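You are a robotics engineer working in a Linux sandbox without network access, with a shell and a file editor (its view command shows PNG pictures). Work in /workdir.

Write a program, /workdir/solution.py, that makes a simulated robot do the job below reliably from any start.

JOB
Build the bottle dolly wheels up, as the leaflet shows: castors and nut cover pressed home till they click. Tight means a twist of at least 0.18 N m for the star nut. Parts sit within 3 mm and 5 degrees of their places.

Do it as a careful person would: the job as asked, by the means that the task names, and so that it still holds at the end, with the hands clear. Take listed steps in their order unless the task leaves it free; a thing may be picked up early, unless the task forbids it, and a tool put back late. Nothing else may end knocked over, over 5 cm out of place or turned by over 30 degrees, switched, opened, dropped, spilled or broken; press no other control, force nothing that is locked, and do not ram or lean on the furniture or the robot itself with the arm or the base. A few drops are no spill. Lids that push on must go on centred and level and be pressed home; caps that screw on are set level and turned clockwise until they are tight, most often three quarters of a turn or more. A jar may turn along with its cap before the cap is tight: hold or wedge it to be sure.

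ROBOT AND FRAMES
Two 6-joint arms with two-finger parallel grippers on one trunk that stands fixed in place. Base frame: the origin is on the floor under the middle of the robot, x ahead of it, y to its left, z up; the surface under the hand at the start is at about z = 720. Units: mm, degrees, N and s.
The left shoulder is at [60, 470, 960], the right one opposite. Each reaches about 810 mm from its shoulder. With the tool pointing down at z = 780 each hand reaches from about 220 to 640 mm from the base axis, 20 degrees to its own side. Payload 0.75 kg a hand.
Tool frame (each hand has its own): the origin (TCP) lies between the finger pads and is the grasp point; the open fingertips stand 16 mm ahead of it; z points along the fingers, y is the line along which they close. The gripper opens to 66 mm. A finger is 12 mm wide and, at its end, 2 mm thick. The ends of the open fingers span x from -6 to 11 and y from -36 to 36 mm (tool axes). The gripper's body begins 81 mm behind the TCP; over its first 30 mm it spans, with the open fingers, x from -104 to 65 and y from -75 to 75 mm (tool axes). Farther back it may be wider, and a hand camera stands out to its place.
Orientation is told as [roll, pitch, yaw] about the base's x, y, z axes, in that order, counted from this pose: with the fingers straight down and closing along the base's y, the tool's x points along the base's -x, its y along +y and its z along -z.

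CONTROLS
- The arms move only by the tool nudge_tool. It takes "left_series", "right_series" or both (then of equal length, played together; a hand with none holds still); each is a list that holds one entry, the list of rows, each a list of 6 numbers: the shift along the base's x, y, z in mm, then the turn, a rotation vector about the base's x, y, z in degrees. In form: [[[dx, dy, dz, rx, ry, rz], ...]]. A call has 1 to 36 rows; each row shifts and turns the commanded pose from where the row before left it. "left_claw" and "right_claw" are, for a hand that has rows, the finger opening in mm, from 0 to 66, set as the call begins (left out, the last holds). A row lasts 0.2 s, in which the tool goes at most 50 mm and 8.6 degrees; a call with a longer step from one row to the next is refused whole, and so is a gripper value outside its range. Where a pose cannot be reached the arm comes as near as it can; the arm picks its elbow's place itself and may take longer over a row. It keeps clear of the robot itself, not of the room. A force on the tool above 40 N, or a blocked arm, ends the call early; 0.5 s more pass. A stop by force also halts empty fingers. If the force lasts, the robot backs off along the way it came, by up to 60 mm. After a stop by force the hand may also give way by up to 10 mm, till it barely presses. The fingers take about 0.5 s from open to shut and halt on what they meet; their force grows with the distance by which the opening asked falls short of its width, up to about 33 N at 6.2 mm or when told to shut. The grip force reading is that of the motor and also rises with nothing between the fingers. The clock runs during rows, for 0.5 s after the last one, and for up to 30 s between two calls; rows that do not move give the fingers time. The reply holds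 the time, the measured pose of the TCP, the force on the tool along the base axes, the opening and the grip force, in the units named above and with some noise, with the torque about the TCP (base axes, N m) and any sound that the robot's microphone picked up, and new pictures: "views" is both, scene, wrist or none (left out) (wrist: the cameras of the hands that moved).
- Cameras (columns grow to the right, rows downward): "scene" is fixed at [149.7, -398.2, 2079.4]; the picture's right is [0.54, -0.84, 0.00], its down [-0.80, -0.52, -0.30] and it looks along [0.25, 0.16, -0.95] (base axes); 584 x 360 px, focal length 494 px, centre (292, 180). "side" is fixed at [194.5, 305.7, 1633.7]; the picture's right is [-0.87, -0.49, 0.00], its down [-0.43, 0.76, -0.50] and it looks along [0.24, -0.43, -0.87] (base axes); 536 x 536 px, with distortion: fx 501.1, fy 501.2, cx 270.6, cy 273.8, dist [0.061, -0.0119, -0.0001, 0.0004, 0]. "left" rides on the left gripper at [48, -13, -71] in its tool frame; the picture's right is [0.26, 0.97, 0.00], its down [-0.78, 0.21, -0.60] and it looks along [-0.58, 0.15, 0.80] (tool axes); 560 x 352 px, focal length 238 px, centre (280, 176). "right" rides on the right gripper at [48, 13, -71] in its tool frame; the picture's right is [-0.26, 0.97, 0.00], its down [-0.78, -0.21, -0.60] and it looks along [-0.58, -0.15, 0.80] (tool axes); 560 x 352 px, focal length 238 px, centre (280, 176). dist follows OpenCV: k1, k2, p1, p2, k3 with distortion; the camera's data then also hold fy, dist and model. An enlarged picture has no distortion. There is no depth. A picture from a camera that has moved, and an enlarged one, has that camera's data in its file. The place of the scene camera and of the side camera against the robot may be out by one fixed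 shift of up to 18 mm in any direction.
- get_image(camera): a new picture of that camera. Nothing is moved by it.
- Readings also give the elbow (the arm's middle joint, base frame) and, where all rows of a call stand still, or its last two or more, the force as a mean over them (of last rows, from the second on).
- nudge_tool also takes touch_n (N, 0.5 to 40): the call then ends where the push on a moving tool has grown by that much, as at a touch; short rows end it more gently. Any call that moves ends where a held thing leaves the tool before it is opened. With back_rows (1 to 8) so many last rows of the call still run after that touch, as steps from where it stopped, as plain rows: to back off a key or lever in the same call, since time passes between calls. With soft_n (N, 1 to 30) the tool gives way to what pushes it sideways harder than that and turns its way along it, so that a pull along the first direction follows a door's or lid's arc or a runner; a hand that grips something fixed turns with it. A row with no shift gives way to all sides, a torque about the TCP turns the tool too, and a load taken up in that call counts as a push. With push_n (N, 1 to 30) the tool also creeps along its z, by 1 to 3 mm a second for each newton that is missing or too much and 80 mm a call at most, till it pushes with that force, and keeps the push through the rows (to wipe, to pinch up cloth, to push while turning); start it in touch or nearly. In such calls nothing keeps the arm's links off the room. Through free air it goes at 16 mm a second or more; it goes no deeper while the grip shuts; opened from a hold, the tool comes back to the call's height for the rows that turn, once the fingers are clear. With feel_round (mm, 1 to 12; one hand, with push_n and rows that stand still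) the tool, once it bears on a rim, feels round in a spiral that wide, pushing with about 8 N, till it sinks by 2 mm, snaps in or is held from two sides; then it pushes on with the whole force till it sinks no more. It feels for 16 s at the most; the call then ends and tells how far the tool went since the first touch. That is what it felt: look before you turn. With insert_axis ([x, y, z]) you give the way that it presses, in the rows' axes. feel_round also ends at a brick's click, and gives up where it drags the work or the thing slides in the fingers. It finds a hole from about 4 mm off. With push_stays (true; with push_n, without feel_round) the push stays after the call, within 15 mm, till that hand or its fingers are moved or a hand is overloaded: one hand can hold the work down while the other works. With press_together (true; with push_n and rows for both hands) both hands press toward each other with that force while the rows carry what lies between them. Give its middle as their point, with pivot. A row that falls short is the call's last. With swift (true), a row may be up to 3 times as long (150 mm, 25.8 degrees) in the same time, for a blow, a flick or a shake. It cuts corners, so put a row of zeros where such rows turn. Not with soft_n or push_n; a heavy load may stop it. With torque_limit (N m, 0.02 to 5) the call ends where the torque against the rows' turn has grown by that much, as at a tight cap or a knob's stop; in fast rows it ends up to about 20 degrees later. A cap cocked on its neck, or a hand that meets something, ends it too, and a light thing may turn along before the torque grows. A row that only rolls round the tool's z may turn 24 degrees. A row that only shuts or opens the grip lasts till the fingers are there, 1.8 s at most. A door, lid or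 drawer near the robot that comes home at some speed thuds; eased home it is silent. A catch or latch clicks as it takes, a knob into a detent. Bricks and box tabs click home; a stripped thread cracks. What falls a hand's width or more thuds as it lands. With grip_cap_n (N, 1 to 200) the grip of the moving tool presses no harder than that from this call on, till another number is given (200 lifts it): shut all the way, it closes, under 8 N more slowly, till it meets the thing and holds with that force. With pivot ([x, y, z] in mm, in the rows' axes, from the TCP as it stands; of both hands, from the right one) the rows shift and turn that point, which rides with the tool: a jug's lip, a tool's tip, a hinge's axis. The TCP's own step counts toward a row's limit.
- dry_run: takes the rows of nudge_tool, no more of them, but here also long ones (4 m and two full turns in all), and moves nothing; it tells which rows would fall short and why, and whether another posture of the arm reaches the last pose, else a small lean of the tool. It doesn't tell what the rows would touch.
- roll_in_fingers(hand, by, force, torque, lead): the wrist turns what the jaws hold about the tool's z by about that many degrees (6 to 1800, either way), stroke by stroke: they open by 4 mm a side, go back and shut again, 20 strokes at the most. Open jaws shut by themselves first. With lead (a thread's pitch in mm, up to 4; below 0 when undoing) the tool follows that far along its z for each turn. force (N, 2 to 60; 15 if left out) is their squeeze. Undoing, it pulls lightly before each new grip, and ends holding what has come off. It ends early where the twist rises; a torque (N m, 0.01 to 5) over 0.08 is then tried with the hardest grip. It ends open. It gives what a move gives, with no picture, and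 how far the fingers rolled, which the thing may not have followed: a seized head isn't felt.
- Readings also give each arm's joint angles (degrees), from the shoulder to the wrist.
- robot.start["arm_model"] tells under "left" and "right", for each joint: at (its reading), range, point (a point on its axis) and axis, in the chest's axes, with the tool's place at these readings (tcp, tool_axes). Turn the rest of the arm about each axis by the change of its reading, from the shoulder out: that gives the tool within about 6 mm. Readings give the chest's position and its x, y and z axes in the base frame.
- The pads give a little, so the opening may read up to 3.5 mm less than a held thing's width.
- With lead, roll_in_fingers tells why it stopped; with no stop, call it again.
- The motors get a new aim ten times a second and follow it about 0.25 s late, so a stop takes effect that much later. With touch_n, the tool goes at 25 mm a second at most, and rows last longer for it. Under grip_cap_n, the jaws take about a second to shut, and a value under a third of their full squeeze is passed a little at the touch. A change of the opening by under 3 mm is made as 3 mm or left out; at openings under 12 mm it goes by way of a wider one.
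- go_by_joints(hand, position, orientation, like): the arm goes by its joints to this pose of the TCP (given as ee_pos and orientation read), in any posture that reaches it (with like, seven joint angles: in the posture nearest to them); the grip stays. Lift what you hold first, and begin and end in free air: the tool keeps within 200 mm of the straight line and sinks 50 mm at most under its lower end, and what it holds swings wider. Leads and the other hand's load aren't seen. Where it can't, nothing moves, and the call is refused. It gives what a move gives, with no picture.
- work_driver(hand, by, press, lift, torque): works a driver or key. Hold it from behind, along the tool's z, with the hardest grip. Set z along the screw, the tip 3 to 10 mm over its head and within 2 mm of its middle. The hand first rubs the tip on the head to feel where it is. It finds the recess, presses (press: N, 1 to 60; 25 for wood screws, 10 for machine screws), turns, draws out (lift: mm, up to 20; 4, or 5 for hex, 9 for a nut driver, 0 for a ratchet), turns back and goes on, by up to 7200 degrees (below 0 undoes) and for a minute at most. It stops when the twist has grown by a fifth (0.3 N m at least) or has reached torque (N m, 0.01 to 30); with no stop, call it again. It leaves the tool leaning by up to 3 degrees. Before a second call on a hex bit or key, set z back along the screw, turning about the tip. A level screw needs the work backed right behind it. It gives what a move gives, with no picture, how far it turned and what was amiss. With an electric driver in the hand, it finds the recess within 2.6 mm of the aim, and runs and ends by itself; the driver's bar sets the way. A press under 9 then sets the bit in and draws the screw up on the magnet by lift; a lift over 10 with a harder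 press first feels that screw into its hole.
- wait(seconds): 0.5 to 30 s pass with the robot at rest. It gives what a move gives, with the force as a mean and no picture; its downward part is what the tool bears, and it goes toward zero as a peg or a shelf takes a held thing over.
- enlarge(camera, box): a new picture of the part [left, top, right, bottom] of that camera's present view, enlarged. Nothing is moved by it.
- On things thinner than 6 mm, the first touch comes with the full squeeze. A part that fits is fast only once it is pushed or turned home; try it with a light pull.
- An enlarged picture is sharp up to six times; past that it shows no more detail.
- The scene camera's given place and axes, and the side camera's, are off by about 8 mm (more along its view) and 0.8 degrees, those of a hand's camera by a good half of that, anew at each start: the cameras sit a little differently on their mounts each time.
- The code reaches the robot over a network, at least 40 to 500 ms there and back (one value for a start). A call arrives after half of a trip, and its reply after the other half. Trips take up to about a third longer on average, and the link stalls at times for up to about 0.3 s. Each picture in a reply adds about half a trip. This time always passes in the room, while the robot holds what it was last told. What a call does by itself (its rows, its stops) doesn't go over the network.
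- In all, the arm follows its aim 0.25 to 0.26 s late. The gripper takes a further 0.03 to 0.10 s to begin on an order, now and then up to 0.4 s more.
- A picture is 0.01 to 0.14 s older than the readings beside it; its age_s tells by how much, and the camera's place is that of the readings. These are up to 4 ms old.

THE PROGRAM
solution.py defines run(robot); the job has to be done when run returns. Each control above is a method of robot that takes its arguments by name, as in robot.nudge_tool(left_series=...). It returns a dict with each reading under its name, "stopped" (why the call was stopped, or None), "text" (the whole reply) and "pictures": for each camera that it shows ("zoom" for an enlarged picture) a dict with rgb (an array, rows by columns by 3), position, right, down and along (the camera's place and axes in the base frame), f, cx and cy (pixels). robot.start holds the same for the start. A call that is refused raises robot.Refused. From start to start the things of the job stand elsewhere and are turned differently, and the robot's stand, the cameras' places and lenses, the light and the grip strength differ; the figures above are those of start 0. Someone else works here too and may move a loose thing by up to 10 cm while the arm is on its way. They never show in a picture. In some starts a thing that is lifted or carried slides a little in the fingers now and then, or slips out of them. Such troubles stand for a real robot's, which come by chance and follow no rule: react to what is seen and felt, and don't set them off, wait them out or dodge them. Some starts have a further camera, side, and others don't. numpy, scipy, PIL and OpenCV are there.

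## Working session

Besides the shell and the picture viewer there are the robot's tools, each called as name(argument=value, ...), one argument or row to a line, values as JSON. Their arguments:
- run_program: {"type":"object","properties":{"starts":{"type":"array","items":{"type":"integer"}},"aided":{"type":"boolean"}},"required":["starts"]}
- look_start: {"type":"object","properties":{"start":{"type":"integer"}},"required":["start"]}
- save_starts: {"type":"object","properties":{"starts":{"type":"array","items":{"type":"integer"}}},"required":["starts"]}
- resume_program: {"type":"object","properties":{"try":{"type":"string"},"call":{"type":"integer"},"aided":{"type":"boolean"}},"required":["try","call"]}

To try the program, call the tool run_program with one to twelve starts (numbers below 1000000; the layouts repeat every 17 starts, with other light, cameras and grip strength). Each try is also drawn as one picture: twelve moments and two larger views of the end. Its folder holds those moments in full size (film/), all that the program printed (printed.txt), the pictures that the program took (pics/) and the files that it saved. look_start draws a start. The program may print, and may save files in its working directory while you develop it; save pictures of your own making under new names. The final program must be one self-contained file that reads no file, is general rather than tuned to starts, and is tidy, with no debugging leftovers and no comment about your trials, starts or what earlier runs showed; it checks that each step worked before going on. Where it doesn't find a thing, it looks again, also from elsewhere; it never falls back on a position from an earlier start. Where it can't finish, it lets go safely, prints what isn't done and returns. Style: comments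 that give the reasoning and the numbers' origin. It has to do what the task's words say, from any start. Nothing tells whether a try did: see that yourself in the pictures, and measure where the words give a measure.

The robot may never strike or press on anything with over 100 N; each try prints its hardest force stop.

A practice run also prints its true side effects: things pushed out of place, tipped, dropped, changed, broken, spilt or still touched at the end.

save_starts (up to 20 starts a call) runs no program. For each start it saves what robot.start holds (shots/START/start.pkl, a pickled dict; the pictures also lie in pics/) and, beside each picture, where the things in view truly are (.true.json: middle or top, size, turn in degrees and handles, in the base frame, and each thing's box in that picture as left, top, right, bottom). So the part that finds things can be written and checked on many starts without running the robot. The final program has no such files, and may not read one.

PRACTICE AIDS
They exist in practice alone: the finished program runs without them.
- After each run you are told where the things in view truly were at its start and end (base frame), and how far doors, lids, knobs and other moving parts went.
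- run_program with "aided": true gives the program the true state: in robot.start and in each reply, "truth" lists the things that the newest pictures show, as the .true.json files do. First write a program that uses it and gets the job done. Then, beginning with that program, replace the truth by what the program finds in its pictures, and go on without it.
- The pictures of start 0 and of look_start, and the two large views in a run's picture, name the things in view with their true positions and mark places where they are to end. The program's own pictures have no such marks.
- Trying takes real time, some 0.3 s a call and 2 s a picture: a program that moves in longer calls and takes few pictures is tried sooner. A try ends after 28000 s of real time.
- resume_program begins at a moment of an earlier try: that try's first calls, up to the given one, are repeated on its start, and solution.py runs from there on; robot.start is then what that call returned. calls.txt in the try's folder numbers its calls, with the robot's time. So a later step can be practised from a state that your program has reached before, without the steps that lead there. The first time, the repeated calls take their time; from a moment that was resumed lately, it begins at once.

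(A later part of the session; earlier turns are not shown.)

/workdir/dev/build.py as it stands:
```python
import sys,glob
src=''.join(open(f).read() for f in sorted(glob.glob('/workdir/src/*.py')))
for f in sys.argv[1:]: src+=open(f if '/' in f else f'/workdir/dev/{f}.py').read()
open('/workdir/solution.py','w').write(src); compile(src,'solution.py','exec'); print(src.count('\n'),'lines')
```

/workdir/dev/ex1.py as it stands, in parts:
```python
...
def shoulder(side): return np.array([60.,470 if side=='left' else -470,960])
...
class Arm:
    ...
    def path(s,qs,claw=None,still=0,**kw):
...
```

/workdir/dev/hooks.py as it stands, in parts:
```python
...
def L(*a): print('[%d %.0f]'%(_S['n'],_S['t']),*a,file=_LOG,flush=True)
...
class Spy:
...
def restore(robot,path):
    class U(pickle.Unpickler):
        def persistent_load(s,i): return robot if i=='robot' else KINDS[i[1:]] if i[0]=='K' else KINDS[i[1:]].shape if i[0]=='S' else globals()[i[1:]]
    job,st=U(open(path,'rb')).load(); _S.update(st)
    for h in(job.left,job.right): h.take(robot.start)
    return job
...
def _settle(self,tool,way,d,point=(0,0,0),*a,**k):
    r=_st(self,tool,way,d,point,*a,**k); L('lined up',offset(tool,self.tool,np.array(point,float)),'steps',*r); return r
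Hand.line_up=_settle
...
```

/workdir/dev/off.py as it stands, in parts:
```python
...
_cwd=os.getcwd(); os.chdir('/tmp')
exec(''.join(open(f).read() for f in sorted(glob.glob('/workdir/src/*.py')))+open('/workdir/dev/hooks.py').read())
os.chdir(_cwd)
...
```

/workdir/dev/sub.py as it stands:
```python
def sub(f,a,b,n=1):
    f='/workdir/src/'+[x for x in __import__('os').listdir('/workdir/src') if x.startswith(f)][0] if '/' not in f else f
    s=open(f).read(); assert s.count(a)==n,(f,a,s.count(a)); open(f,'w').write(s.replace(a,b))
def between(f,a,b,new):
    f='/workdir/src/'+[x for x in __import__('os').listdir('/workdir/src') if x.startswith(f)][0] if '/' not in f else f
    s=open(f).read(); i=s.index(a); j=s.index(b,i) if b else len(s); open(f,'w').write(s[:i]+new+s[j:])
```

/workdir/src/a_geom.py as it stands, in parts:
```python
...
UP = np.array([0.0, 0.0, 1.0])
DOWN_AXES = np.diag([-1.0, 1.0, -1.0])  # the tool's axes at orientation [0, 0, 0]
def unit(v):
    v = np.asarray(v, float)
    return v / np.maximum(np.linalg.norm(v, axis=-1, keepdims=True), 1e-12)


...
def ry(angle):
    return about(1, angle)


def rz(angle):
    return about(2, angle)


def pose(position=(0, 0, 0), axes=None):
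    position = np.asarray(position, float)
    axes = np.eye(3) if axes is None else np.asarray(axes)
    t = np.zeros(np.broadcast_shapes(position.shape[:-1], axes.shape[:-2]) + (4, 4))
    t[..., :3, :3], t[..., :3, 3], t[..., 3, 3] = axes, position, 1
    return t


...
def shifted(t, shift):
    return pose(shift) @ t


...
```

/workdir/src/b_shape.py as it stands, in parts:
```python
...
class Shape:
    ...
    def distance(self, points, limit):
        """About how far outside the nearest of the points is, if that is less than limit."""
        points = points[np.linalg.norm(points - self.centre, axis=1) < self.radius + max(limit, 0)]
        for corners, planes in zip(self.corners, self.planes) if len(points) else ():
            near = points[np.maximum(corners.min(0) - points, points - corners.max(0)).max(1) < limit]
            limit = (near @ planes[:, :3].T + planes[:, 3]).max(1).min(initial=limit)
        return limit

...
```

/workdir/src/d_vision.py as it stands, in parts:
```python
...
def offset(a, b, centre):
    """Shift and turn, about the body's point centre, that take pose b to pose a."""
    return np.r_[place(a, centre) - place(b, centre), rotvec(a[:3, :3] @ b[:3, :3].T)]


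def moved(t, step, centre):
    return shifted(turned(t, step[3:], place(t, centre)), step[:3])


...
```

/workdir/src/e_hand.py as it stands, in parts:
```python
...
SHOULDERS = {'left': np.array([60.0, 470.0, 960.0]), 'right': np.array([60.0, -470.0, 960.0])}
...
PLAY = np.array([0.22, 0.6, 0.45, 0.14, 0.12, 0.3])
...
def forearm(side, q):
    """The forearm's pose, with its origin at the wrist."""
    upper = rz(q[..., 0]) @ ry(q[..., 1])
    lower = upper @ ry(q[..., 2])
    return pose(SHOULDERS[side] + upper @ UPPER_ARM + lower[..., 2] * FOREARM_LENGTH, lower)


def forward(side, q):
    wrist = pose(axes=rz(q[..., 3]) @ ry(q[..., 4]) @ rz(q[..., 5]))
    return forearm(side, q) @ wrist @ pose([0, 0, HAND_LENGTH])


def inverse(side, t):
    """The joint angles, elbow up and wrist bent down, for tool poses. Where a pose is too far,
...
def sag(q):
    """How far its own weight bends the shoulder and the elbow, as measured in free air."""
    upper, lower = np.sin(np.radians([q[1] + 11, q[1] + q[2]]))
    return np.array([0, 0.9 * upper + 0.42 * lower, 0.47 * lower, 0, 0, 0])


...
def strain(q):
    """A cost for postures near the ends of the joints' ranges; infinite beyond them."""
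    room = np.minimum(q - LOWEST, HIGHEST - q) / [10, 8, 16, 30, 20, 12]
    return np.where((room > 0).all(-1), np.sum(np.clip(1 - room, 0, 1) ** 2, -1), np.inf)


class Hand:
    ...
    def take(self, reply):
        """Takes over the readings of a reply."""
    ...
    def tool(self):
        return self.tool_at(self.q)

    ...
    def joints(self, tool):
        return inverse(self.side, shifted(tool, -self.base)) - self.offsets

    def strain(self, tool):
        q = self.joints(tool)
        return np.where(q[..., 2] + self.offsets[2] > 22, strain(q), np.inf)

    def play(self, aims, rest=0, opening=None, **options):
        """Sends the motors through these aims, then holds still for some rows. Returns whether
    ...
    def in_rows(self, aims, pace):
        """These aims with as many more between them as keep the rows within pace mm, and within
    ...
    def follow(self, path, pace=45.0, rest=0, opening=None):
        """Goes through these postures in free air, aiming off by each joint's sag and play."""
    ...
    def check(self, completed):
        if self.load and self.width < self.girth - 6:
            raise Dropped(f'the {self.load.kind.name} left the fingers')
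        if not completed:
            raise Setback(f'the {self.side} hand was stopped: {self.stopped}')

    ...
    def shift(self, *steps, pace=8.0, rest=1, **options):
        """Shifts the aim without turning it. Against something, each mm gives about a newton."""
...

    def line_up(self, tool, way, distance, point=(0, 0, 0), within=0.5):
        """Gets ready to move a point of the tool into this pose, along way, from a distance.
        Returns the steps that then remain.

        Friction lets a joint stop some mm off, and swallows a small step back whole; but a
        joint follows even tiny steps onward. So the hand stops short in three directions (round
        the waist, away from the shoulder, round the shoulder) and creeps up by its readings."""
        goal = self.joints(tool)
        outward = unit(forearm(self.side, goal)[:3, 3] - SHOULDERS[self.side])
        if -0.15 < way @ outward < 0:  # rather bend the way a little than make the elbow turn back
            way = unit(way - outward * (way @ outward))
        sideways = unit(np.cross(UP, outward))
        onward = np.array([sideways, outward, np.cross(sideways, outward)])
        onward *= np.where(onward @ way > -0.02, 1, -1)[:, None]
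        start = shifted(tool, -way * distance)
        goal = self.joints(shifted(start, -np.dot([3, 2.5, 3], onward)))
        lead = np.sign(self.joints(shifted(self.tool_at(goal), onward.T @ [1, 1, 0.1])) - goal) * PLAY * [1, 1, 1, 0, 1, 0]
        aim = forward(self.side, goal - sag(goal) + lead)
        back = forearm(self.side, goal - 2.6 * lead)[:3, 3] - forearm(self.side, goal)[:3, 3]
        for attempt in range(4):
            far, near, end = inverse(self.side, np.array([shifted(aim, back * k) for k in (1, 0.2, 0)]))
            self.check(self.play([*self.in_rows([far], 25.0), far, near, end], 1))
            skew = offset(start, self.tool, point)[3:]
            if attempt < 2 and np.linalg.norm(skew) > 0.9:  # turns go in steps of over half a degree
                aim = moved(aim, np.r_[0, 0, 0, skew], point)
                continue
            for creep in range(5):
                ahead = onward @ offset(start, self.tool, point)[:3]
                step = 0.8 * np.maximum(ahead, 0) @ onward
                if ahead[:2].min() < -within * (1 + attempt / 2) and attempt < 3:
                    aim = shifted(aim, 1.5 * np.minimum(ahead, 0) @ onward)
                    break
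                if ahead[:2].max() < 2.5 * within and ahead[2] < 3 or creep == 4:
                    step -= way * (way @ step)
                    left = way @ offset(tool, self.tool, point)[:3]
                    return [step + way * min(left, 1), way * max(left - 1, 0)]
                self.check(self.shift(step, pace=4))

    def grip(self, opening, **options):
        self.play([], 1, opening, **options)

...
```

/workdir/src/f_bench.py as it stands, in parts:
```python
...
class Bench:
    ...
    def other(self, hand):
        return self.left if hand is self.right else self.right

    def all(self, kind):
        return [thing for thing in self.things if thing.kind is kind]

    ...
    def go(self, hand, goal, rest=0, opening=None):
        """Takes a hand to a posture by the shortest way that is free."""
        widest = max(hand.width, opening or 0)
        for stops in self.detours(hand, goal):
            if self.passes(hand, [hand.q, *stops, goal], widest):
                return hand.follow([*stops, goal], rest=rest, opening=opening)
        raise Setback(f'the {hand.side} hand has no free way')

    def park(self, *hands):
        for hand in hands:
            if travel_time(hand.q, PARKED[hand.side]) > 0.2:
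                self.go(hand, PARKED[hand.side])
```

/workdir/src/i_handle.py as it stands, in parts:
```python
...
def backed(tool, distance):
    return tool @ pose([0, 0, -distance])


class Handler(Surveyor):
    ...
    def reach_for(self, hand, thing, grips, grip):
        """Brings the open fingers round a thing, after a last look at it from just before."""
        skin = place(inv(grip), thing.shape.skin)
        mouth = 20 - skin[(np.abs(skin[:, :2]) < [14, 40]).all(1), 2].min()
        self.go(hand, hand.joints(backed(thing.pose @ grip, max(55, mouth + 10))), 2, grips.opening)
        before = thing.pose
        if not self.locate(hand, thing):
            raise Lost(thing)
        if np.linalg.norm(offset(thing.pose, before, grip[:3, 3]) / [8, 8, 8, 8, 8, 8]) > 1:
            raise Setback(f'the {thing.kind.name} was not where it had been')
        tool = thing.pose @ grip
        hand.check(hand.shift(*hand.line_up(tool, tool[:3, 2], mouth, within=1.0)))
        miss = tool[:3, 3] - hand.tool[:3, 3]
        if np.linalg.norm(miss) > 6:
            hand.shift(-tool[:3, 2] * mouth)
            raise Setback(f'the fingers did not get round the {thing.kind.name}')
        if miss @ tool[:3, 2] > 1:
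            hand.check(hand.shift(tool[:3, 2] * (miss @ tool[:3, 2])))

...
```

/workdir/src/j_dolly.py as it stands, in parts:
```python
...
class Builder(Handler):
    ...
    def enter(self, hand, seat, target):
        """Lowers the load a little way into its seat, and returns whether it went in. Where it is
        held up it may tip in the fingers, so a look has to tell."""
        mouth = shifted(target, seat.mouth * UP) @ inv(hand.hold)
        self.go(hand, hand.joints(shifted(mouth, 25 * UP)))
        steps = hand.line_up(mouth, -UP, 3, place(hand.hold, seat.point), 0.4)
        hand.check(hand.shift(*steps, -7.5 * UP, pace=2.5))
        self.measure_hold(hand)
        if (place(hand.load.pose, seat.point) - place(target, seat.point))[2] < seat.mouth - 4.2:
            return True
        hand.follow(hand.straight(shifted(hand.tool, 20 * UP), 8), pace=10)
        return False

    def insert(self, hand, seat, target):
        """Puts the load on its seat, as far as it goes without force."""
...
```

```bash
cd /workdir; cat > dev/m6.py <<'E'

def run(robot):
    robot=Spy(robot); b=restore(robot,'/workdir/runs/019_start6/ck_79.pkl'); h=b.left
    T=pose([400,150,850],rz(-45)@DOWN_AXES)
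    b.go(h,h.joints(T),3); 
    out=unit((T[:3,3]-SHOULDERS['left'])*[1,1,0]); sd=np.cross(UP,out); B=np.array([out,sd,UP])
    q0=h.q.copy(); p0=h.tool[:3,3].copy()
    def rep(tag,r):
        h.take(r); L('EXP',tag,'q',h.q-q0,'p',B@(h.tool[:3,3]-p0),'F',B@h.force,'M',B@h.moment); return r
    def rows(tag,r): return rep(tag,robot.nudge_tool(left_series=[[list(map(float,x)) for x in r]]))
    Z=[0]*6
    for k in range(4): r=rep('wait',robot.wait(seconds=1))
    L(r['text'])
    for k in range(6): r=rows('zero',[Z]*4)
    L(r['text'])
    for k in range(16): rows('in %.2f'%((k+1)*.4),[np.r_[-out*.4,0,0,0]]+[Z]*4)
    for k in range(16): rows('down %.2f'%((k+1)*.5),[np.r_[-UP*.5,0,0,0]]+[Z]*4)
    for k in range(12): rows('roll',[np.r_[0,0,0,0,0,.13]]+[Z]*4)
E
python3 dev/build.py hooks m6
```

```text
1754 lines
```

resume_program(
  try="019_start6",
  call=79,
  aided=true,
)

```text
start 6: the program ran to its end; ended at 214 s after 55 calls; force stops 0; side effects: none; picture: runs/021_start6/film.png
truly, at the start (base frame, mm): dolly hub middle [393.0, -65.0, 745.0], turned 80.0 degrees; dolly arm middle [250.0, 179.0, 736.0], turned -76.0 degrees; dolly arm middle [304.0, 193.0, 736.0], turned -76.0 degrees; dolly arm middle [359.0, 207.0, 736.0], turned -76.0 degrees; dolly arm middle [413.0, 220.0, 736.0], turned -76.0 degrees; dolly arm middle [467.0, 234.0, 736.0], turned -76.0 degrees; clamp plate middle [277.0, -301.0, 731.0], turned -48.0 degrees; star nut middle [238.0, -412.0, 734.0], turned -90.0 degrees; nut cover middle [308.0, -412.0, 729.0], turned -90.0 degrees; castor middle [385.0, -290.0, 755.0], turned 0.0 degrees; castor middle [385.0, -352.0, 755.0], turned 0.0 degrees; castor middle [519.0, -270.0, 741.0], turned 50.0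 degrees; castor middle [521.0, -376.0, 738.0], turned -36.0 degrees; castor middle [455.0, -383.0, 755.0], turned 0.0 degrees; second castor wheel middle [393.0, -352.0, 778.0], turned to -0.0 degrees (shut 0.0, open 360.0); first castor wheel middle [393.0, -290.0, 778.0], turned to 0.0 degrees (shut 0.0, open 360.0)
truly, at the end (base frame, mm): dolly hub middle [393.0, -65.0, 745.0], turned 80.0 degrees; dolly arm middle [250.0, 179.0, 736.0], turned -76.0 degrees; dolly arm middle [304.0, 193.0, 736.0], turned -76.0 degrees; dolly arm middle [359.0, 207.0, 736.0], turned -76.0 degrees; dolly arm middle [413.0, 220.0, 736.0], turned -76.0 degrees; dolly arm middle [467.0, 234.0, 736.0], turned -76.0 degrees; clamp plate middle [277.0, -301.0, 731.0], turned -48.0 degrees; star nut middle [238.0, -412.0, 734.0], turned -90.0 degrees; nut cover middle [308.0, -412.0, 729.0], turned -90.0 degrees; castor middle [385.0, -290.0, 755.0], turned 0.0 degrees; castor middle [385.0, -352.0, 755.0], turned 0.0 degrees; castor middle [519.0, -270.0, 741.0], turned 50.0 degrees; castor middle [521.0, -376.0, 738.0], turned -36.0 degrees; castor middle [455.0, -383.0, 755.0], turned 0.0 degrees; dolly arm tray middle [358.0, 208.0, 726.0], turned -76.0 degrees; screwdriver middle [668.0, 401.0, 733.0], turned 42.0 degrees
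truly, parts that move: second castor wheel turns from 0 (shut) to 360 (open) degrees: -0 at the start, -0 to -0 on the way, -0 at the end; first castor wheel turns from 0 (shut) to 360 (open) degrees: 0 at the start, 0 to 0 on the way, 0 at the end
```

```bash
cd /workdir; grep -v -E "nudge l|wait r" runs/021_start6/dev.log | cut -c1-220
```

```text
[81 127] EXP wait q [-0.    0.15 -0.34  0.    0.29 -0.01] p [ 0.71 -0.01  0.39] F [-5.37  0.3   0.8 ] M [ 0.03 -0.06 -0.02]
[82 129] EXP wait q [-0.02  0.17 -0.44  0.    0.37 -0.04] p [ 0.98 -0.16  0.69] F [-4.04 -0.37  1.  ] M [ 0.01 -0.04  0.03]
[83 130] EXP wait q [-0.02  0.2  -0.48  0.    0.38 -0.04] p [ 1.12 -0.17  0.59] F [-4.24  0.27  1.1 ] M [-0.02 -0.01  0.01]
[84 132] EXP wait q [-0.03  0.24 -0.54  0.    0.4  -0.05] p [ 1.33 -0.25  0.59] F [-4.64  0.85  0.8 ] M [ 0.01 -0.03 -0.02]
[84 132] t: 132.2
left_ee_pos: [399.4, 150.4, 853.4]
left_orientation: [-2.0, 0.9, -40.4]
left_wrist_force: [-2.8, 3.8, 0.8]
left_mean force: [-2.69, 2.53, 0.7]
left_moment: [-0.01, -0.03, -0.02]
left_grip_width: 66.0
left_gripper_force: 0.0
left_joint angles: [42.4, 30.1, 0.0, 87.1, 2.2, 63.7, 0.9]
left_elbow: [208.7, 334.1, 1190.0]
right_ee_pos: [261.3, -635.9, 1070.0]
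right_orientation: [0.2, -10.1, -40.2]
right_wrist_force: [0.6, -0.2, -0.8]
right_mean force: [0.25, -0.14, -0.21]
right_moment: [-0.02, 0.03, 0.02]
right_grip_width: 66.0
right_gripper_force: 0.0
right_joint angles: [-39.6, -25.2, 0.0, 113.3, 0.2, 81.8, 0.5]
right_elbow: [2.8, -423.1, 1256.9]
chest position: [0.0, -0.1, 959.9]
chest axes: [[1.0, 0.0, 0.0], [0.0, 1.0, 0.0], [0.0, 0.0, 1.0]]
[85 134] EXP zero q [-0.03  0.26 -0.58  0.    0.42 -0.05] p [ 1.48 -0.26  0.59] F [-3.95  0.4   0.4 ] M [-0.02 -0.01  0.  ]
[86 135] EXP zero q [-0.04  0.22 -0.5   0.01  0.28  0.04] p [ 1.55 -0.34  0.5 ] F [-3.74  0.33  0.9 ] M [-0.02 -0.01 -0.01]
[87 136] EXP zero q [-0.04  0.26 -0.53  0.01  0.27  0.04] p [ 1.69 -0.35  0.3 ] F [-3.05 -0.12  2.  ] M [-0.01 -0.01 -0.01]
[88 138] EXP zero q [-0.04  0.28 -0.55  0.01  0.28  0.05] p [ 1.76 -0.28  0.3 ] F [-3.34 -0.39  0.2 ] M [-0.02  0.02  0.02]
[89 139] EXP zero q [-0.05  0.29 -0.57  0.01  0.28  0.04] p [ 1.83 -0.35  0.3 ] F [-2.45  0.71  0.5 ] M [-0.01  0.04  0.  ]
[90 141] EXP zero q [-0.05  0.32 -0.61  0.01  0.29  0.04] p [ 1.97 -0.36  0.2 ] F [-3.26 -0.04  0.9 ] M [ 0.03  0.04 -0.01]
[90 141] t: 140.8
left_ee_pos: [399.8, 149.9, 853.0]
left_orientation: [-2.0, 0.8, -40.5]
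left_wrist_force: [-2.4, 2.2, 0.9]
left_mean force: [-1.83, 1.87, 0.94]
left_moment: [0.05, 0.01, -0.01]
left_grip_width: 66.0
left_gripper_force: 0.1
left_joint angles: [42.4, 30.2, 0.0, 86.9, 2.2, 63.7, 0.9]
left_elbow: [209.0, 333.1, 1189.0]
right_ee_pos: [261.3, -635.9, 1070.1]
right_orientation: [0.2, -10.1, -40.2]
right_wrist_force: [0.3, -0.1, 0.1]
right_mean force: [0.14, -0.21, -0.06]
right_moment: [-0.02, -0.01, 0.04]
right_grip_width: 66.0
right_gripper_force: 0.1
right_joint angles: [-39.6, -25.2, 0.0, 113.3, 0.2, 81.8, 0.5]
right_elbow: [2.8, -423.1, 1256.9]
left joints allow a turn about the tool's z of: [170.0, -170.0]
chest position: [0.0, -0.1, 959.9]
chest axes: [[1.0, 0.0, 0.0], [0.0, 1.0, 0.0], [0.0, 0.0, 1.0]]
[91 142] EXP in 0.40 q [-0.05  0.32 -0.61  0.01  0.29  0.04] p [ 1.97 -0.36  0.2 ] F [-2.2  -0.15  0.2 ] M [ 0.01  0.01 -0.02]
[92 144] EXP in 0.80 q [-0.05  0.33 -0.6   0.01  0.27  0.04] p [ 1.97 -0.36  0.1 ] F [-0.44 -0.41 -0.3 ] M [0.   0.01 0.01]
[93 146] EXP in 1.20 q [-0.05  0.35 -0.59  0.01  0.24  0.04] p [ 1.97 -0.36 -0.1 ] F [ 2.67 -0.65  1.1 ] M [0.02 0.06 0.  ]
[94 148] EXP in 1.60 q [-0.04  0.35 -0.56  0.01  0.22  0.05] p [ 1.9  -0.29 -0.2 ] F [ 2.46 -0.43  0.8 ] M [0.02 0.08 0.04]
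[95 149] EXP in 2.00 q [-0.05  0.37 -0.18 -0.01  0.1  -0.05] p [-0.01 -0.42 -2.22] F [ 3.25 -0.1   0.  ] M [0.01 0.06 0.05]
[96 151] EXP in 2.40 q [-0.04  0.35 -0.11 -0.01  0.06 -0.03] p [-0.22 -0.34 -2.32] F [ 2.61 -0.29  0.3 ] M [-0.02  0.04  0.01]
[97 152] EXP in 2.80 q [ 0.    0.33  0.14 -0.02 -0.07  0.01] p [-1.2  -0.02 -3.33] F [ 3.91  0.52 -0.7 ] M [0.04 0.08 0.  ]
[98 154] EXP in 3.20 q [ 0.    0.31  0.18 -0.02 -0.08  0.02] p [-1.35 -0.01 -3.33] F [ 2.74 -0.58 -0.5 ] M [ 0.01  0.08 -0.02]
[99 156] EXP in 3.60 q [ 0.01  0.29  0.23 -0.02 -0.12  0.02] p [-1.49 -0.01 -3.43] F [ 3.25 -0.1  -0.2 ] M [-0.02  0.04  0.  ]
[100 157] EXP in 4.00 q [-0.    0.32  0.42 -0.03 -0.14  0.01] p [-2.62 -0.1  -4.54] F [ 4.24  0.01 -0.2 ] M [-0.01  0.06  0.01]
[101 159] EXP in 4.40 q [-0.    0.29  0.47 -0.03 -0.16  0.02] p [-2.76 -0.09 -4.54] F [ 4.16 -0.48 -1.1 ] M [ 0.02  0.03 -0.01]
[102 161] EXP in 4.80 q [ 0.01  0.28  0.54 -0.03 -0.21  0.03] p [-2.97 -0.01 -4.74] F [3.83 0.31 0.5 ] M [-0.04  0.06  0.04]
[103 162] EXP in 5.20 q [ 0.02  0.24  0.6  -0.03 -0.24  0.04] p [-3.18  0.06 -4.74] F [ 4.15 -0.9  -0.1 ] M [ 0.01  0.05 -0.02]
[104 164] EXP in 5.60 q [ 0.04  0.2   0.74 -0.03 -0.34  0.06] p [-3.6   0.22 -5.04] F [ 4.67  0.14 -1.  ] M [0.02 0.04 0.  ]
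[105 166] EXP in 6.00 q [ 0.    0.18  1.   -0.04 -0.37  0.04] p [-4.96 -0.07 -6.06] F [ 4.75  0.21 -0.8 ] M [-0.01  0.05  0.01]
[106 167] EXP in 6.40 q [ 0.01  0.15  1.03 -0.04 -0.38  0.04] p [-5.1  -0.07 -5.96] F [ 4.89  0.21 -1.  ] M [-0.02  0.08  0.  ]
[107 169] EXP down 0.50 q [ 0.    0.13  1.05 -0.04 -0.49  0.04] p [-4.81 -0.09 -5.95] F [ 3.93  1.23 -1.4 ] M [-0.01  0.04  0.02]
[108 170] EXP down 1.00 q [ 0.01  0.11  1.15 -0.04 -0.66  0.05] p [-4.74 -0.03 -6.24] F [ 4.4   0.57 -0.6 ] M [-0.01  0.03 -0.02]
[109 172] EXP down 1.50 q [ 0.01  0.05  1.25 -0.04 -0.81  0.05] p [-4.74 -0.04 -6.24] F [ 3.62  0.39 -0.5 ] M [-0.02  0.02 -0.01]
[110 174] EXP down 2.00 q [ 0.    0.08  1.24 -0.03 -0.91  0.05] p [-4.32 -0.07 -6.33] F [ 2.99  0.62 -0.5 ] M [0.04 0.03 0.05]
[111 176] EXP down 2.50 q [ 0.01  0.02  1.57 -0.04 -1.09  0.07] p [-5.59 -0.02 -7.44] F [ 3.61 -0.04 -0.1 ] M [0.02 0.05 0.01]
[112 177] EXP down 3.00 q [ 0.01  0.    1.61 -0.04 -1.11  0.07] p [-5.73 -0.02 -7.44] F [ 3.66 -0.54 -0.4 ] M [-0.01  0.04  0.01]
[113 179] EXP down 3.50 q [ 0.01 -0.02  1.65 -0.04 -1.13  0.07] p [-5.87 -0.01 -7.44] F [ 4.87 -0.22 -1.  ] M [-0.    0.09  0.02]
[114 180] EXP down 4.00 q [ 0.01  0.    1.61 -0.04 -1.11  0.07] p [-5.73 -0.02 -7.44] F [ 1.85  0.37 -0.9 ] M [-0.02  0.04  0.02]
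[115 182] EXP down 4.50 q [ 0.01 -0.01  1.61 -0.04 -1.1   0.07] p [-5.73 -0.01 -7.34] F [ 0.85 -0.03 -0.2 ] M [0.01 0.06 0.05]
[116 184] EXP down 5.00 q [ 0.02 -0.02  1.63 -0.04 -1.1   0.08] p [-5.8   0.06 -7.34] F [ 0.6   0.97 -0.7 ] M [-0.03  0.04 -0.01]
[117 185] EXP down 5.50 q [ 0.02 -0.03  1.64 -0.04 -1.21  0.08] p [-5.51  0.04 -7.33] F [0.43 0.13 0.  ] M [0.03 0.04 0.03]
[118 187] EXP down 6.00 q [ 0.06 -0.04  1.66 -0.04 -1.41  0.12] p [-4.87  0.35 -7.32] F [ 1.7   0.09 -0.2 ] M [-0.01  0.06 -0.01]
[119 189] EXP down 6.50 q [ 0.06 -0.06  1.7  -0.04 -1.45  0.13] p [-5.01  0.36 -7.42] F [ 1.12 -0.32 -0.1 ] M [0.02 0.06 0.01]
[120 190] EXP down 7.00 q [ 0.06 -0.06  1.7  -0.04 -1.45  0.13] p [-5.01  0.36 -7.42] F [-2.49 -0.42  0.4 ] M [0.01 0.02 0.02]
[121 192] EXP down 7.50 q [ 0.07 -0.02  1.64 -0.04 -1.42  0.13] p [-4.79  0.42 -7.42] F [-0.51 -0.34  0.  ] M [0.06 0.02 0.04]
[122 194] EXP down 8.00 q [ 0.04 -0.02  1.7  -0.03 -1.68  0.12] p [-4.23  0.23 -7.71] F [ 1.02 -1.23  0.  ] M [0.01 0.06 0.04]
[123 195] EXP roll q [ 0.05 -0.03  1.77 -0.04 -1.73  0.13] p [-4.44  0.31 -7.91] F [ 0.99 -0.03  0.6 ] M [-0.04  0.04  0.  ]
[124 197] EXP roll q [ 0.05 -0.04  1.82 -0.04 -1.78  0.13] p [-4.58  0.31 -8.11] F [1.71 0.51 1.2 ] M [-0.02  0.04  0.02]
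[125 198] EXP roll q [ 0.05 -0.05  1.87 -0.04 -1.81  0.13] p [-4.72  0.32 -8.21] F [-0.26  0.72  1.2 ] M [ 0.03  0.04 -0.04]
[126 200] EXP roll q [ 0.08  0.03  1.75 -0.04 -1.68  0.06] p [-4.65  0.54 -8.31] F [-0.58 -0.55 -0.5 ] M [-0.03 -0.01 -0.07]
[127 202] EXP roll q [ 0.08  0.01  1.85 -0.04 -1.76  0.06] p [-4.93  0.54 -8.61] F [ 2.18 -0.42  0.5 ] M [-0.01  0.06 -0.08]
[128 204] EXP roll q [ 0.08 -0.03  1.94 -0.04 -1.81  0.07] p [-5.21  0.55 -8.71] F [ 1.35  0.03 -0.3 ] M [ 0.01  0.09 -0.07]
[129 205] EXP roll q [ 0.09  0.04  1.85 -0.05 -1.69 -0.03] p [-5.21  0.56 -8.82] F [-0.63  0.23 -0.3 ] M [ 0.04 -0.03 -0.07]
[130 207] EXP roll q [ 0.03 -0.02  1.94  0.17 -1.95 -0.98] p [-4.75  0.8  -8.78] F [-0.15 -0.42  0.  ] M [ 0.02 -0.09  0.  ]
[131 208] EXP roll q [ 0.04 -0.01  1.92  0.17 -1.84 -0.98] p [-5.04  0.82 -8.79] F [-0.49  0.09 -0.2 ] M [-0.04 -0.01 -0.01]
[132 210] EXP roll q [ 0.03 -0.01  1.95  0.17 -1.86 -0.99] p [-5.11  0.75 -8.89] F [-0.64 -0.05  0.7 ] M [-0.01 -0.08  0.  ]
[133 212] EXP roll q [ 0.06 -0.02  2.01  0.16 -1.82 -1.15] p [-5.6   0.99 -9.1 ] F [-1.2   0.11 -0.1 ] M [ 0.02 -0.05 -0.06]
[134 214] EXP roll q [ 0.07 -0.01  1.98  0.16 -1.81 -1.14] p [-5.53  1.06 -9.1 ] F [-1.22 -0.46 -0.2 ] M [ 0.02 -0.08 -0.04]
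```

```bash
cd /workdir
cat > /tmp/e.py <<'E'
import sys; sys.path.insert(0,'/workdir/dev')
from sub import *
between('e_',"    def line_up(","    def grip(",'''    def line_up(self, tool, way, distance, point=(0, 0, 0), within=0.5):
        """Gets ready to move a point of the tool into this pose, along way, from a distance.
        Returns the step that then remains.

        Friction lets the hand stop some mm off, and swallows small corrections or even reverses
        them. But the same run-up gives the same miss; so the hand repeats its run-up, aiming off
        by the last miss. A swerve in it leaves the waist and the elbow free of tension."""
        outward = unit(forearm(self.side, self.joints(tool))[:3, 3] - SHOULDERS[self.side])
        if abs(way @ outward) < 0.1:  # rather bend the way a little than have the elbow drag
            way = unit(way - outward * (way @ outward))
        start = shifted(tool, -way * distance)
        goal = self.joints(start)
        lead = np.clip((goal - self.joints(shifted(start, -8 * way))) / PLAY, -1, 1) * PLAY
        aim = forward(self.side, goal - sag(goal) + lead)
        across = np.array([unit(np.cross(way, outward)), unit(outward - way * (way @ outward))])
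        for attempt in range(8):
            run_up = inverse(self.side, np.array([shifted(aim, swerve * across.sum(0) - back * way) for back, swerve in
                                                  ((22, -5), (22, -5), (16, 1.5), (12, 1.5), (8, 0), (4, 0), (0, 0))]))
            self.check(self.play([*self.in_rows(run_up[:1], 25.0), *run_up[1:]]))
            miss = offset(start, self.tool, point)
            if attempt < 2 and np.linalg.norm(miss[3:]) > 0.9:  # turns go in steps of over half a degree
                aim = moved(aim, miss, point)
            elif np.all(np.abs(across @ miss[:3]) < np.array([1, 1.6]) * within * (1 + attempt / 6)):
                break
            else:
                aim = shifted(aim, miss[:3] * (0.7 if attempt else 1))
        return way * (way @ offset(tool, self.tool, point)[:3])

''')
sub('i_',"hand.shift(*hand.line_up(","hand.shift(hand.line_up(",2)
sub('j_',"steps = hand.line_up(mouth","step = hand.line_up(mouth")
sub('j_',"hand.shift(*steps, -7.5","hand.shift(step, -7.5")
sub('/workdir/dev/hooks.py',"'steps',*r)","'step',r)")
E
python3 /tmp/e.py
cat > dev/m6.py <<'E'

def run(robot):
    robot=Spy(robot); b=restore(robot,'/workdir/runs/019_start6/ck_79.pkl')
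    rng=np.random.default_rng(1)
    for h,sg in((b.left,1),(b.right,-1)):
      b.park(b.other(h))
      for k in range(9):
        r=rng.uniform(330,560); a=rng.uniform(-55,-20)*sg; out=rz(a)[:,0]; sd=np.cross(UP,out); B=np.array([out,sd,UP])
        lean=0 if k<6 else rng.uniform(-25,-5)
        T=pose(SHOULDERS[h.side]*[1,1,0]+out*r+UP*800,rz(a+rng.uniform(-40,40))@ry(lean)@DOWN_AXES)
        if not np.isfinite(h.strain(backed(T,30))): continue
        h.follow([h.joints(backed(T,30))]); n=_S['n']; way=T[:3,2]
        st=h.line_up(T,way,3,within=.4); e0=h.tool[:3,3]-T[:3,3]; n=_S['n']-n
        h.shift(st,pace=2.5); e1=h.tool[:3,3]-T[:3,3]; F=B@h.force
        h.shift(way*7.5,pace=2.5); e2=h.tool[:3,3]-T[:3,3]-way*7.5
        L('EXP',h.side,'r%.0f lean %.0f tries %d'%(r,lean,n),B@(e0+3*way),B@e1,B@e2,'F',F,'skew',B@offset(h.tool,T,np.zeros(3))[3:])
E
python3 dev/build.py hooks m6
```

```text
1742 lines
```

resume_program(
  try="019_start6",
  call=79,
  aided=true,
)

```text
start 6: the program ran to its end; ended at 364 s after 130 calls; force stops 0; side effects: wd castor4 wheel is still touched; picture: runs/022_start6/film.png
truly, at the start (base frame, mm): dolly hub middle [393.0, -65.0, 745.0], turned 80.0 degrees; dolly arm middle [250.0, 179.0, 736.0], turned -76.0 degrees; dolly arm middle [304.0, 193.0, 736.0], turned -76.0 degrees; dolly arm middle [359.0, 207.0, 736.0], turned -76.0 degrees; dolly arm middle [413.0, 220.0, 736.0], turned -76.0 degrees; dolly arm middle [467.0, 234.0, 736.0], turned -76.0 degrees; clamp plate middle [277.0, -301.0, 731.0], turned -48.0 degrees; star nut middle [238.0, -412.0, 734.0], turned -90.0 degrees; nut cover middle [308.0, -412.0, 729.0], turned -90.0 degrees; castor middle [385.0, -290.0, 755.0],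 turned 0.0 degrees; castor middle [385.0, -352.0, 755.0], turned 0.0 degrees; castor middle [519.0, -270.0, 741.0], turned 50.0 degrees; castor middle [521.0, -376.0, 738.0], turned -36.0 degrees; castor middle [455.0, -383.0, 755.0], turned 0.0 degrees; second castor wheel middle [393.0, -352.0, 778.0], turned to -0.0 degrees (shut 0.0, open 360.0); first castor wheel middle [393.0, -290.0, 778.0], turned to 0.0 degrees (shut 0.0, open 360.0)
truly, at the end (base frame, mm): dolly hub middle [393.0, -65.0, 745.0], turned 80.0 degrees; dolly arm middle [250.0, 179.0, 736.0], turned -76.0 degrees; dolly arm middle [304.0, 193.0, 736.0], turned -76.0 degrees; dolly arm middle [359.0, 207.0, 736.0], turned -76.0 degrees; dolly arm middle [413.0, 220.0, 736.0], turned -76.0 degrees; dolly arm middle [467.0, 234.0, 736.0], turned -76.0 degrees; clamp plate middle [383.0, -197.0, 731.0], turned -50.0 degrees; star nut middle [340.0, -307.0, 734.0], turned -92.0 degrees; nut cover middle [410.0, -309.0, 729.0], turned -92.0 degrees; castor middle [493.0, -187.0, 755.0], turned 9.0 degrees; castor middle [490.0, -250.0, 755.0], turned 3.0 degrees; castor middle [622.0, -219.0, 736.0], turned -92.0 degrees; castor middle [619.0, -324.0, 734.0], turned -154.0 degrees; castor middle [561.0, -288.0, 757.0], turned -15.0 degrees; second castor wheel middle [497.0, -250.0, 778.0], turned to 27.2 degrees (shut 0.0, open 360.0); fifth castor wheel middle [572.0, -293.0, 778.0], turned to 260.9 degrees (shut 0.0, open 360.0)
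truly, parts that move: second castor wheel turns from 0 (shut) to 360 (open) degrees: -0 at the start, -0 to 124.1 on the way, 27.2 at the end; first castor wheel turns from 0 (shut) to 360 (open) degrees: 0 at the start, 0 to 124.4 on the way, 55.5 at the end; third castor wheel turns from 0 (shut) to 360 (open) degrees: -18.3 at the start, -18.3 to -18.3 on the way, -18.3 at the end; left teal door pivot pin slides from 0 (shut) to 8 (open) mm: -0 at the start, -0 to -0 on the way, -0 at the end; fifth castor wheel turns from 0 (shut) to 360 (open) degrees: 0 at the start, 0 to 260.9 on the way, 260.9 at the end
```

```bash
cd /workdir; grep EXP runs/022_start6/dev.log | cut -c1-220
```

```text
[90 144] EXP left r448 lean 0 tries 8 [-1.14  1.24 -0.5 ] [-0.46  1.37  0.09] [ 0.01  0.93 -0.11] F [-0.61  0.72  1.3 ] skew [ 0.14 -0.29 -0.11]
[96 155] EXP left r548 lean 0 tries 3 [-0.32 -0.49  0.09] [-0.81 -0.71  0.09] [-0.67 -0.76 -0.82] F [ 0.63 -0.65  0.7 ] skew [ 0.07 -0.39 -0.08]
[102 165] EXP left r520 lean 0 tries 3 [-0.36 -0.52  0.02] [-0.84 -0.42 -1.2 ] [ 0.21 -0.63  0.3 ] F [-0.59  0.68  0.7 ] skew [ 0.25 -0.34 -0.09]
[110 180] EXP left r336 lean 0 tries 5 [0.52 0.01 0.39] [ 1.06 -0.21  0.29] [-0.01 -0.26 -0.83] F [0.76 0.07 2.1 ] skew [ 0.03 -0.28 -0.01]
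[116 190] EXP left r406 lean 0 tries 3 [-0.18  0.02 -0.53] [-0.22 -0.15 -0.34] [ 1.58 -0.27  0.28] F [-3.17 -0.63  1.3 ] skew [0.26 0.03 0.  ]
[122 200] EXP left r434 lean 0 tries 3 [ 0.35 -0.1   0.45] [ 0.65 -0.26 -0.96] [ 1.92 -0.26  0.35] F [-1.16 -0.46  0.8 ] skew [-0.06 -0.06  0.12]
[128 211] EXP left r377 lean -10 tries 3 [0.7  0.22 0.26] [ 0.9   0.3  -0.68] [ 0.44  0.06 -0.9 ] F [ 0.21 -0.07  2.2 ] skew [-0.3  -0.48  0.39]
[138 230] EXP left r442 lean -6 tries 7 [-0.19 -0.21  0.39] [-0.35 -0.42 -1.44] [-0.24 -1.01 -0.78] F [-1.43  0.96  2.1 ] skew [ 0.21 -0.41  0.52]
[146 245] EXP left r454 lean -22 tries 5 [-0.31 -0.22  0.52] [ 0.09 -0.84 -0.81] [ 0.   -0.83 -0.49] F [-3.6 -0.8  1.7] skew [-0.03 -0.3   0.4 ]
[157 271] EXP right r449 lean 0 tries 7 [-0.04  0.38  0.35] [0.99 0.2  0.35] [1.57 0.19 0.47] F [-1.87 -0.23  1.7 ] skew [-0.1  -0.56 -0.19]
[163 282] EXP right r509 lean 0 tries 3 [ 0.42 -0.1   0.52] [1.81 0.03 1.41] [1.61 0.   1.03] F [0.61 0.92 0.7 ] skew [ 0.35 -0.46  0.11]
[171 296] EXP right r339 lean 0 tries 5 [-0.51  0.42 -0.76] [0.19 0.38 0.14] [ 0.17  0.59 -0.12] F [-0.18  0.26  1.9 ] skew [-0.01 -0.34  0.08]
[177 307] EXP right r344 lean 0 tries 3 [-0.16 -0.32  0.  ] [ 0.54 -0.32  0.11] [-0.35 -0.13  0.45] F [-0.85  0.9   1.8 ] skew [ 0.24 -0.04  0.16]
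[183 317] EXP right r466 lean 0 tries 3 [-0.33 -0.06 -0.37] [-0.14 -0.13  0.33] [0.73 0.06 2.04] F [-0.57 -0.56  1.7 ] skew [ 0.02 -0.57  0.04]
[189 328] EXP right r447 lean 0 tries 3 [-1.01 -0.33 -0.31] [-0.6  -0.41 -0.41] [ 0.45 -0.63  1.2 ] F [-2.28 -0.03  0.5 ] skew [ 0.11 -0.05 -0.23]
[195 338] EXP right r364 lean -11 tries 3 [ 0.82 -0.61  1.08] [ 1.19 -0.75  0.43] [-0.01 -1.1  -0.47] F [-1.25  0.62  1.1 ] skew [ 0.14  0.46 -0.58]
[200 347] EXP right r374 lean -21 tries 2 [ 0.14  0.23 -0.55] [-0.06  0.68  0.26] [-1.67  0.68  0.1 ] F [-4.51  0.83  2.8 ] skew [0.19 0.44 0.06]
[209 364] EXP right r527 lean -7 tries 6 [ 0.   -0.59 -2.06] [ 0.01 -0.65  0.41] [-1.35 -0.58 -1.52] F [-2.28  0.07  1.9 ] skew [ 0.35  0.49 -0.09]
```

```bash
cd /workdir; awk -F'[][ ]' '($2>=80 && $2<=90)||($2>=129 && $2<=138)||($2>=149&&$2<=157)' runs/022_start6/dev.log | sed 's/ M \[[^]]*\]//; s/  */ /g' | cut -c1-150
```

```text
[80 124] nudge l 14 [ 220.7 -333.9 -228.3 -2. 9.7 -86.3] -> [474.2, 304.2, 833.4] F [-3.9, 1.0, 0.4] w 66.0 
[81 126] nudge l 7 [ -0.9 2.8 -30.9 0.3 0.4 -0.7] -> [477.1, 307.6, 803.9] F [0.4, -0.1, 1.6] w 66.0 
[82 128] nudge l 7 [-0.9 -1. -0.1 0. 0. 0. ] -> [474.1, 308.6, 803.6] F [-2.1, 0.5, 2.6] w 66.0 
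[83 131] nudge l 7 [ 1.4 -1.4 0.1 0. 0. 0. ] -> [474.3, 306.5, 803.0] F [-3.0, 1.6, 1.7] w 66.0 
[84 133] nudge l 7 [1.3 0.1 0.6 0. 0. 0. ] -> [477.3, 307.3, 804.4] F [-0.8, 0.3, 1.6] w 66.0 
[85 135] nudge l 7 [-0.8 -0.5 -0.4 0. 0. 0. ] -> [476.9, 305.4, 804.7] F [-0.8, 0.2, 1.8] w 66.0 
[86 137] nudge l 7 [-0.5 0.9 -0.6 0. 0. 0. ] -> [474.6, 307.8, 802.5] F [-3.4, 1.5, 1.3] w 66.0 
[87 139] nudge l 7 [ 1.1 -0.8 0.9 0. 0. 0. ] -> [478.0, 305.8, 805.4] F [0.1, -0.3, 1.9] w 66.0 
[88 141] nudge l 7 [-1.3 0.6 -1.1 0. 0. 0. ] -> [475.8, 308.1, 803.3] F [-0.7, 0.7, 1.4] w 66.0 
[88 141] lined up [ 0.6 -1.58 -2.5 -0.05 0.33 0.06] step [ 0.22 -0.08 -2.57]
[89 142] nudge l 3 [ 0.2 -0.1 -2.6 0. 0. 0. ] -> [476.5, 308.0, 800.9] F [-0.3, 0.9, 1.3] w 66.0 
[89 142] shifted [ 0.68 -0.13 -2.4 -0.08 -0.06 -0.01]
[90 144] nudge l 5 [ 0. 0. -7.5 0. 0. 0. ] -> [476.8, 307.5, 793.2] F [-1.4, 1.2, 1.8] w 66.0 
[90 144] shifted [ 0.27 -0.59 -7.71 0.05 0.07 -0.03]
[90 144] EXP left r448 lean 0 tries 8 [-1.14 1.24 -0.5 ] [-0.46 1.37 0.09] [ 0.01 0.93 -0.11] F [-0.61 0.72 1.3 ] skew [ 0.14 -0.29 -0.11]
[129 213] nudge l 8 [150.2 116.8 41.2 3.2 4.6 60.7] -> [471.0, 315.6, 830.6] F [-3.8, 1.7, 0.5] w 66.0 
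[130 215] nudge l 7 [ 0.7 0.8 -28.9 0.1 0.2 -0. ] -> [474.5, 318.6, 803.4] F [-1.5, 0.2, 2.5] w 66.0 
[131 217] nudge l 7 [-1.1 -1.3 -0.2 0. 0. 0. ] -> [473.0, 316.3, 803.7] F [-2.3, 1.2, 0.8] w 66.0 
[132 219] nudge l 7 [ 0.3 0.7 -0.3 0. 0. 0. ] -> [475.1, 317.7, 804.1] F [-0.4, 0.3, 2.3] w 66.0 
[133 221] nudge l 7 [-1.2 -0.3 -0.6 0. 0. 0. ] -> [471.9, 318.3, 802.7] F [-1.3, 1.6, 0.7] w 66.0 
[134 223] nudge l 7 [ 1. -0.7 0.4 0. 0. 0. ] -> [472.9, 316.5, 803.0] F [-2.0, 0.9, 1.3] w 66.0 
[135 225] nudge l 7 [0.3 0.6 0.2 0. 0. 0. ] -> [475.4, 316.8, 802.4] F [0.0, 0.5, 1.2] w 66.0 
[136 227] nudge l 7 [-1.4 0.4 0.6 0. 0. 0. ] -> [473.1, 317.2, 803.6] F [-0.7, 0.8, 1.0] w 66.0 
[136 227] lined up [ 0.55 0.11 -3.37 -0.19 0.38 -0.58] step [ 0.33 -0.01 -3.39]
[137 228] nudge l 3 [ 0.3 -0. -3.4 0. 0. 0. ] -> [473.2, 317.1, 798.8] F [-1.0, 1.4, 2.1] w 66.0 
[137 228] shifted [ 0.08 -0.15 -4.82 -0.02 0.11 -0.02]
[138 230] nudge l 4 [ 0.8 -0. -7.5 0. 0. 0. ] -> [473.9, 316.6, 792.0] F [-0.4, 0.0, 1.9] w 66.0 
[138 230] shifted [ 0.65 -0.64 -6.8 -0.12 -0.19 -0.05]
[138 230] EXP left r442 lean -6 tries 7 [-0.19 -0.21 0.39] [-0.35 -0.42 -1.44] [-0.24 -1.01 -0.78] F [-1.43 0.96 2.1 ] skew [ 0.21 -0.41 0.52]
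[149 256] nudge r 7 [ 1. -1. -31.9 -0.3 0.4 -0.5] -> [344.6, -117.8, 803.6] F [-1.3, -1.9, 1.2] w 66.0 
[150 258] nudge r 7 [-1.2 0.7 -0.4 0. 0. 0. ] -> [344.7, -116.6, 804.3] F [-1.5, -0.8, 1.4] w 66.0 
[151 260] nudge r 7 [-0.9 -0.4 -0.7 0. 0. 0. ] -> [344.5, -116.4, 803.8] F [-0.3, -0.3, 1.6] w 66.0 
[152 262] nudge r 7 [-0.8 -0.5 -0.4 0. 0. 0. ] -> [344.6, -116.4, 803.8] F [0.2, 0.3, 1.8] w 66.0 
[153 264] nudge r 7 [-0.9 -0.5 -0.4 0. 0. 0. ] -> [340.6, -117.7, 802.1] F [-1.8, -2.7, 2.0] w 66.0 
[154 266] nudge r 7 [1.9 0.4 0.8 0. 0. 0. ] -> [344.2, -117.7, 802.3] F [-1.2, -2.3, 1.9] w 66.0 
[155 268] nudge r 7 [-0.6 0.4 0.7 0. 0. 0. ] -> [343.2, -116.7, 803.6] F [-1.4, -2.2, 1.0] w 66.0 
[155 268] lined up [ 0.32 -0.21 -3.35 -0.25 0.24 0.19] step [ 0.18 0.23 -3.33]
[156 269] nudge r 3 [ 0.2 0.2 -3.3 0. 0. 0. ] -> [344.0, -116.0, 800.6] F [-1.0, -1.6, 1.7] w 66.0 
[156 269] shifted [ 0.79 0.68 -3. 0.08 -0.05 -0. ]
[157 271] nudge r 5 [ 0. 0. -7.5 0. 0. 0. ] -> [344.4, -115.5, 793.2] F [-0.2, -0.5, 1.2] w 66.0 
[157 271] shifted [ 0.37 0.45 -7.38 0.03 -0.14 -0. ]
[157 271] EXP right r449 lean 0 tries 7 [-0.04 0.38 0.35] [0.99 0.2 0.35] [1.57 0.19 0.47] F [-1.87 -0.23 1.7 ] skew [-0.1 -0.56 -0.19]
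```

```bash
cd /workdir; cat > dev/m6.py <<'E'

def run(robot):
    robot=Spy(robot); b=restore(robot,'/workdir/runs/019_start6/ck_79.pkl'); h=b.left
    T=pose([400,150,850],rz(-45)@DOWN_AXES)
    b.go(h,h.joints(T),3); 
    out=unit((T[:3,3]-SHOULDERS['left'])*[1,1,0]); sd=np.cross(UP,out); B=np.array([out,sd,UP]); way=-UP
    A=forward('left',h.aim); q0=h.q.copy(); p0=forward('left',h.q)[:3,3]
    for name,d in(('same',np.zeros(3)),('x',np.array([1.,0,0])),('lat',sd),('z',UP)):
      for k in range(6 if name=='same' else 20):
        aim=shifted(A,d*k*0.3)
        ru=inverse('left',np.array([shifted(aim,s*(out+sd)-bk*way) for bk,s in((22,-5),(22,-5),(16,1.5),(12,1.5),(8,0),(4,0),(0,0))]))
        h.play(ru); p=forward('left',h.q)[:3,3]
        L('EXP',name,'%.1f'%(k*.3),'q',h.q-q0,'xyz',p-p0,'err',B@(p-p0-d*k*.3))
E
python3 dev/build.py hooks m6
```

```text
1739 lines
```

resume_program(
  try="019_start6",
  call=79,
  aided=true,
)

```text
start 6: the program ran to its end; ended at 262 s after 67 calls; force stops 0; side effects: none; picture: runs/023_start6/film.png
truly, at the start (base frame, mm): dolly hub middle [393.0, -65.0, 745.0], turned 80.0 degrees; dolly arm middle [250.0, 179.0, 736.0], turned -76.0 degrees; dolly arm middle [304.0, 193.0, 736.0], turned -76.0 degrees; dolly arm middle [359.0, 207.0, 736.0], turned -76.0 degrees; dolly arm middle [413.0, 220.0, 736.0], turned -76.0 degrees; dolly arm middle [467.0, 234.0, 736.0], turned -76.0 degrees; clamp plate middle [277.0, -301.0, 731.0], turned -48.0 degrees; star nut middle [238.0, -412.0, 734.0], turned -90.0 degrees; nut cover middle [308.0, -412.0, 729.0], turned -90.0 degrees; castor middle [385.0, -290.0, 755.0], turned 0.0 degrees; castor middle [385.0, -352.0, 755.0], turned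 0.0 degrees; castor middle [519.0, -270.0, 741.0], turned 50.0 degrees; castor middle [521.0, -376.0, 738.0], turned -36.0 degrees; castor middle [455.0, -383.0, 755.0], turned 0.0 degrees; second castor wheel middle [393.0, -352.0, 778.0], turned to -0.0 degrees (shut 0.0, open 360.0); first castor wheel middle [393.0, -290.0, 778.0], turned to 0.0 degrees (shut 0.0, open 360.0)
truly, at the end (base frame, mm): dolly hub middle [393.0, -65.0, 745.0], turned 80.0 degrees; dolly arm middle [250.0, 179.0, 736.0], turned -76.0 degrees; dolly arm middle [304.0, 193.0, 736.0], turned -76.0 degrees; dolly arm middle [359.0, 207.0, 736.0], turned -76.0 degrees; dolly arm middle [413.0, 220.0, 736.0], turned -76.0 degrees; dolly arm middle [467.0, 234.0, 736.0], turned -76.0 degrees; clamp plate middle [277.0, -301.0, 731.0], turned -48.0 degrees; star nut middle [238.0, -412.0, 734.0], turned -90.0 degrees; nut cover middle [308.0, -412.0, 729.0], turned -90.0 degrees; castor middle [385.0, -290.0, 755.0], turned 0.0 degrees; castor middle [385.0, -352.0, 755.0], turned 0.0 degrees; castor middle [519.0, -270.0, 741.0], turned 50.0 degrees; castor middle [521.0, -376.0, 738.0], turned -36.0 degrees; castor middle [455.0, -383.0, 755.0], turned 0.0 degrees; dolly arm tray middle [358.0, 208.0, 726.0], turned -76.0 degrees; screwdriver middle [668.0, 401.0, 733.0], turned 42.0 degrees
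truly, parts that move: second castor wheel turns from 0 (shut) to 360 (open) degrees: -0 at the start, -0 to -0 on the way, -0 at the end; first castor wheel turns from 0 (shut) to 360 (open) degrees: 0 at the start, 0 to 0 on the way, 0 at the end
```

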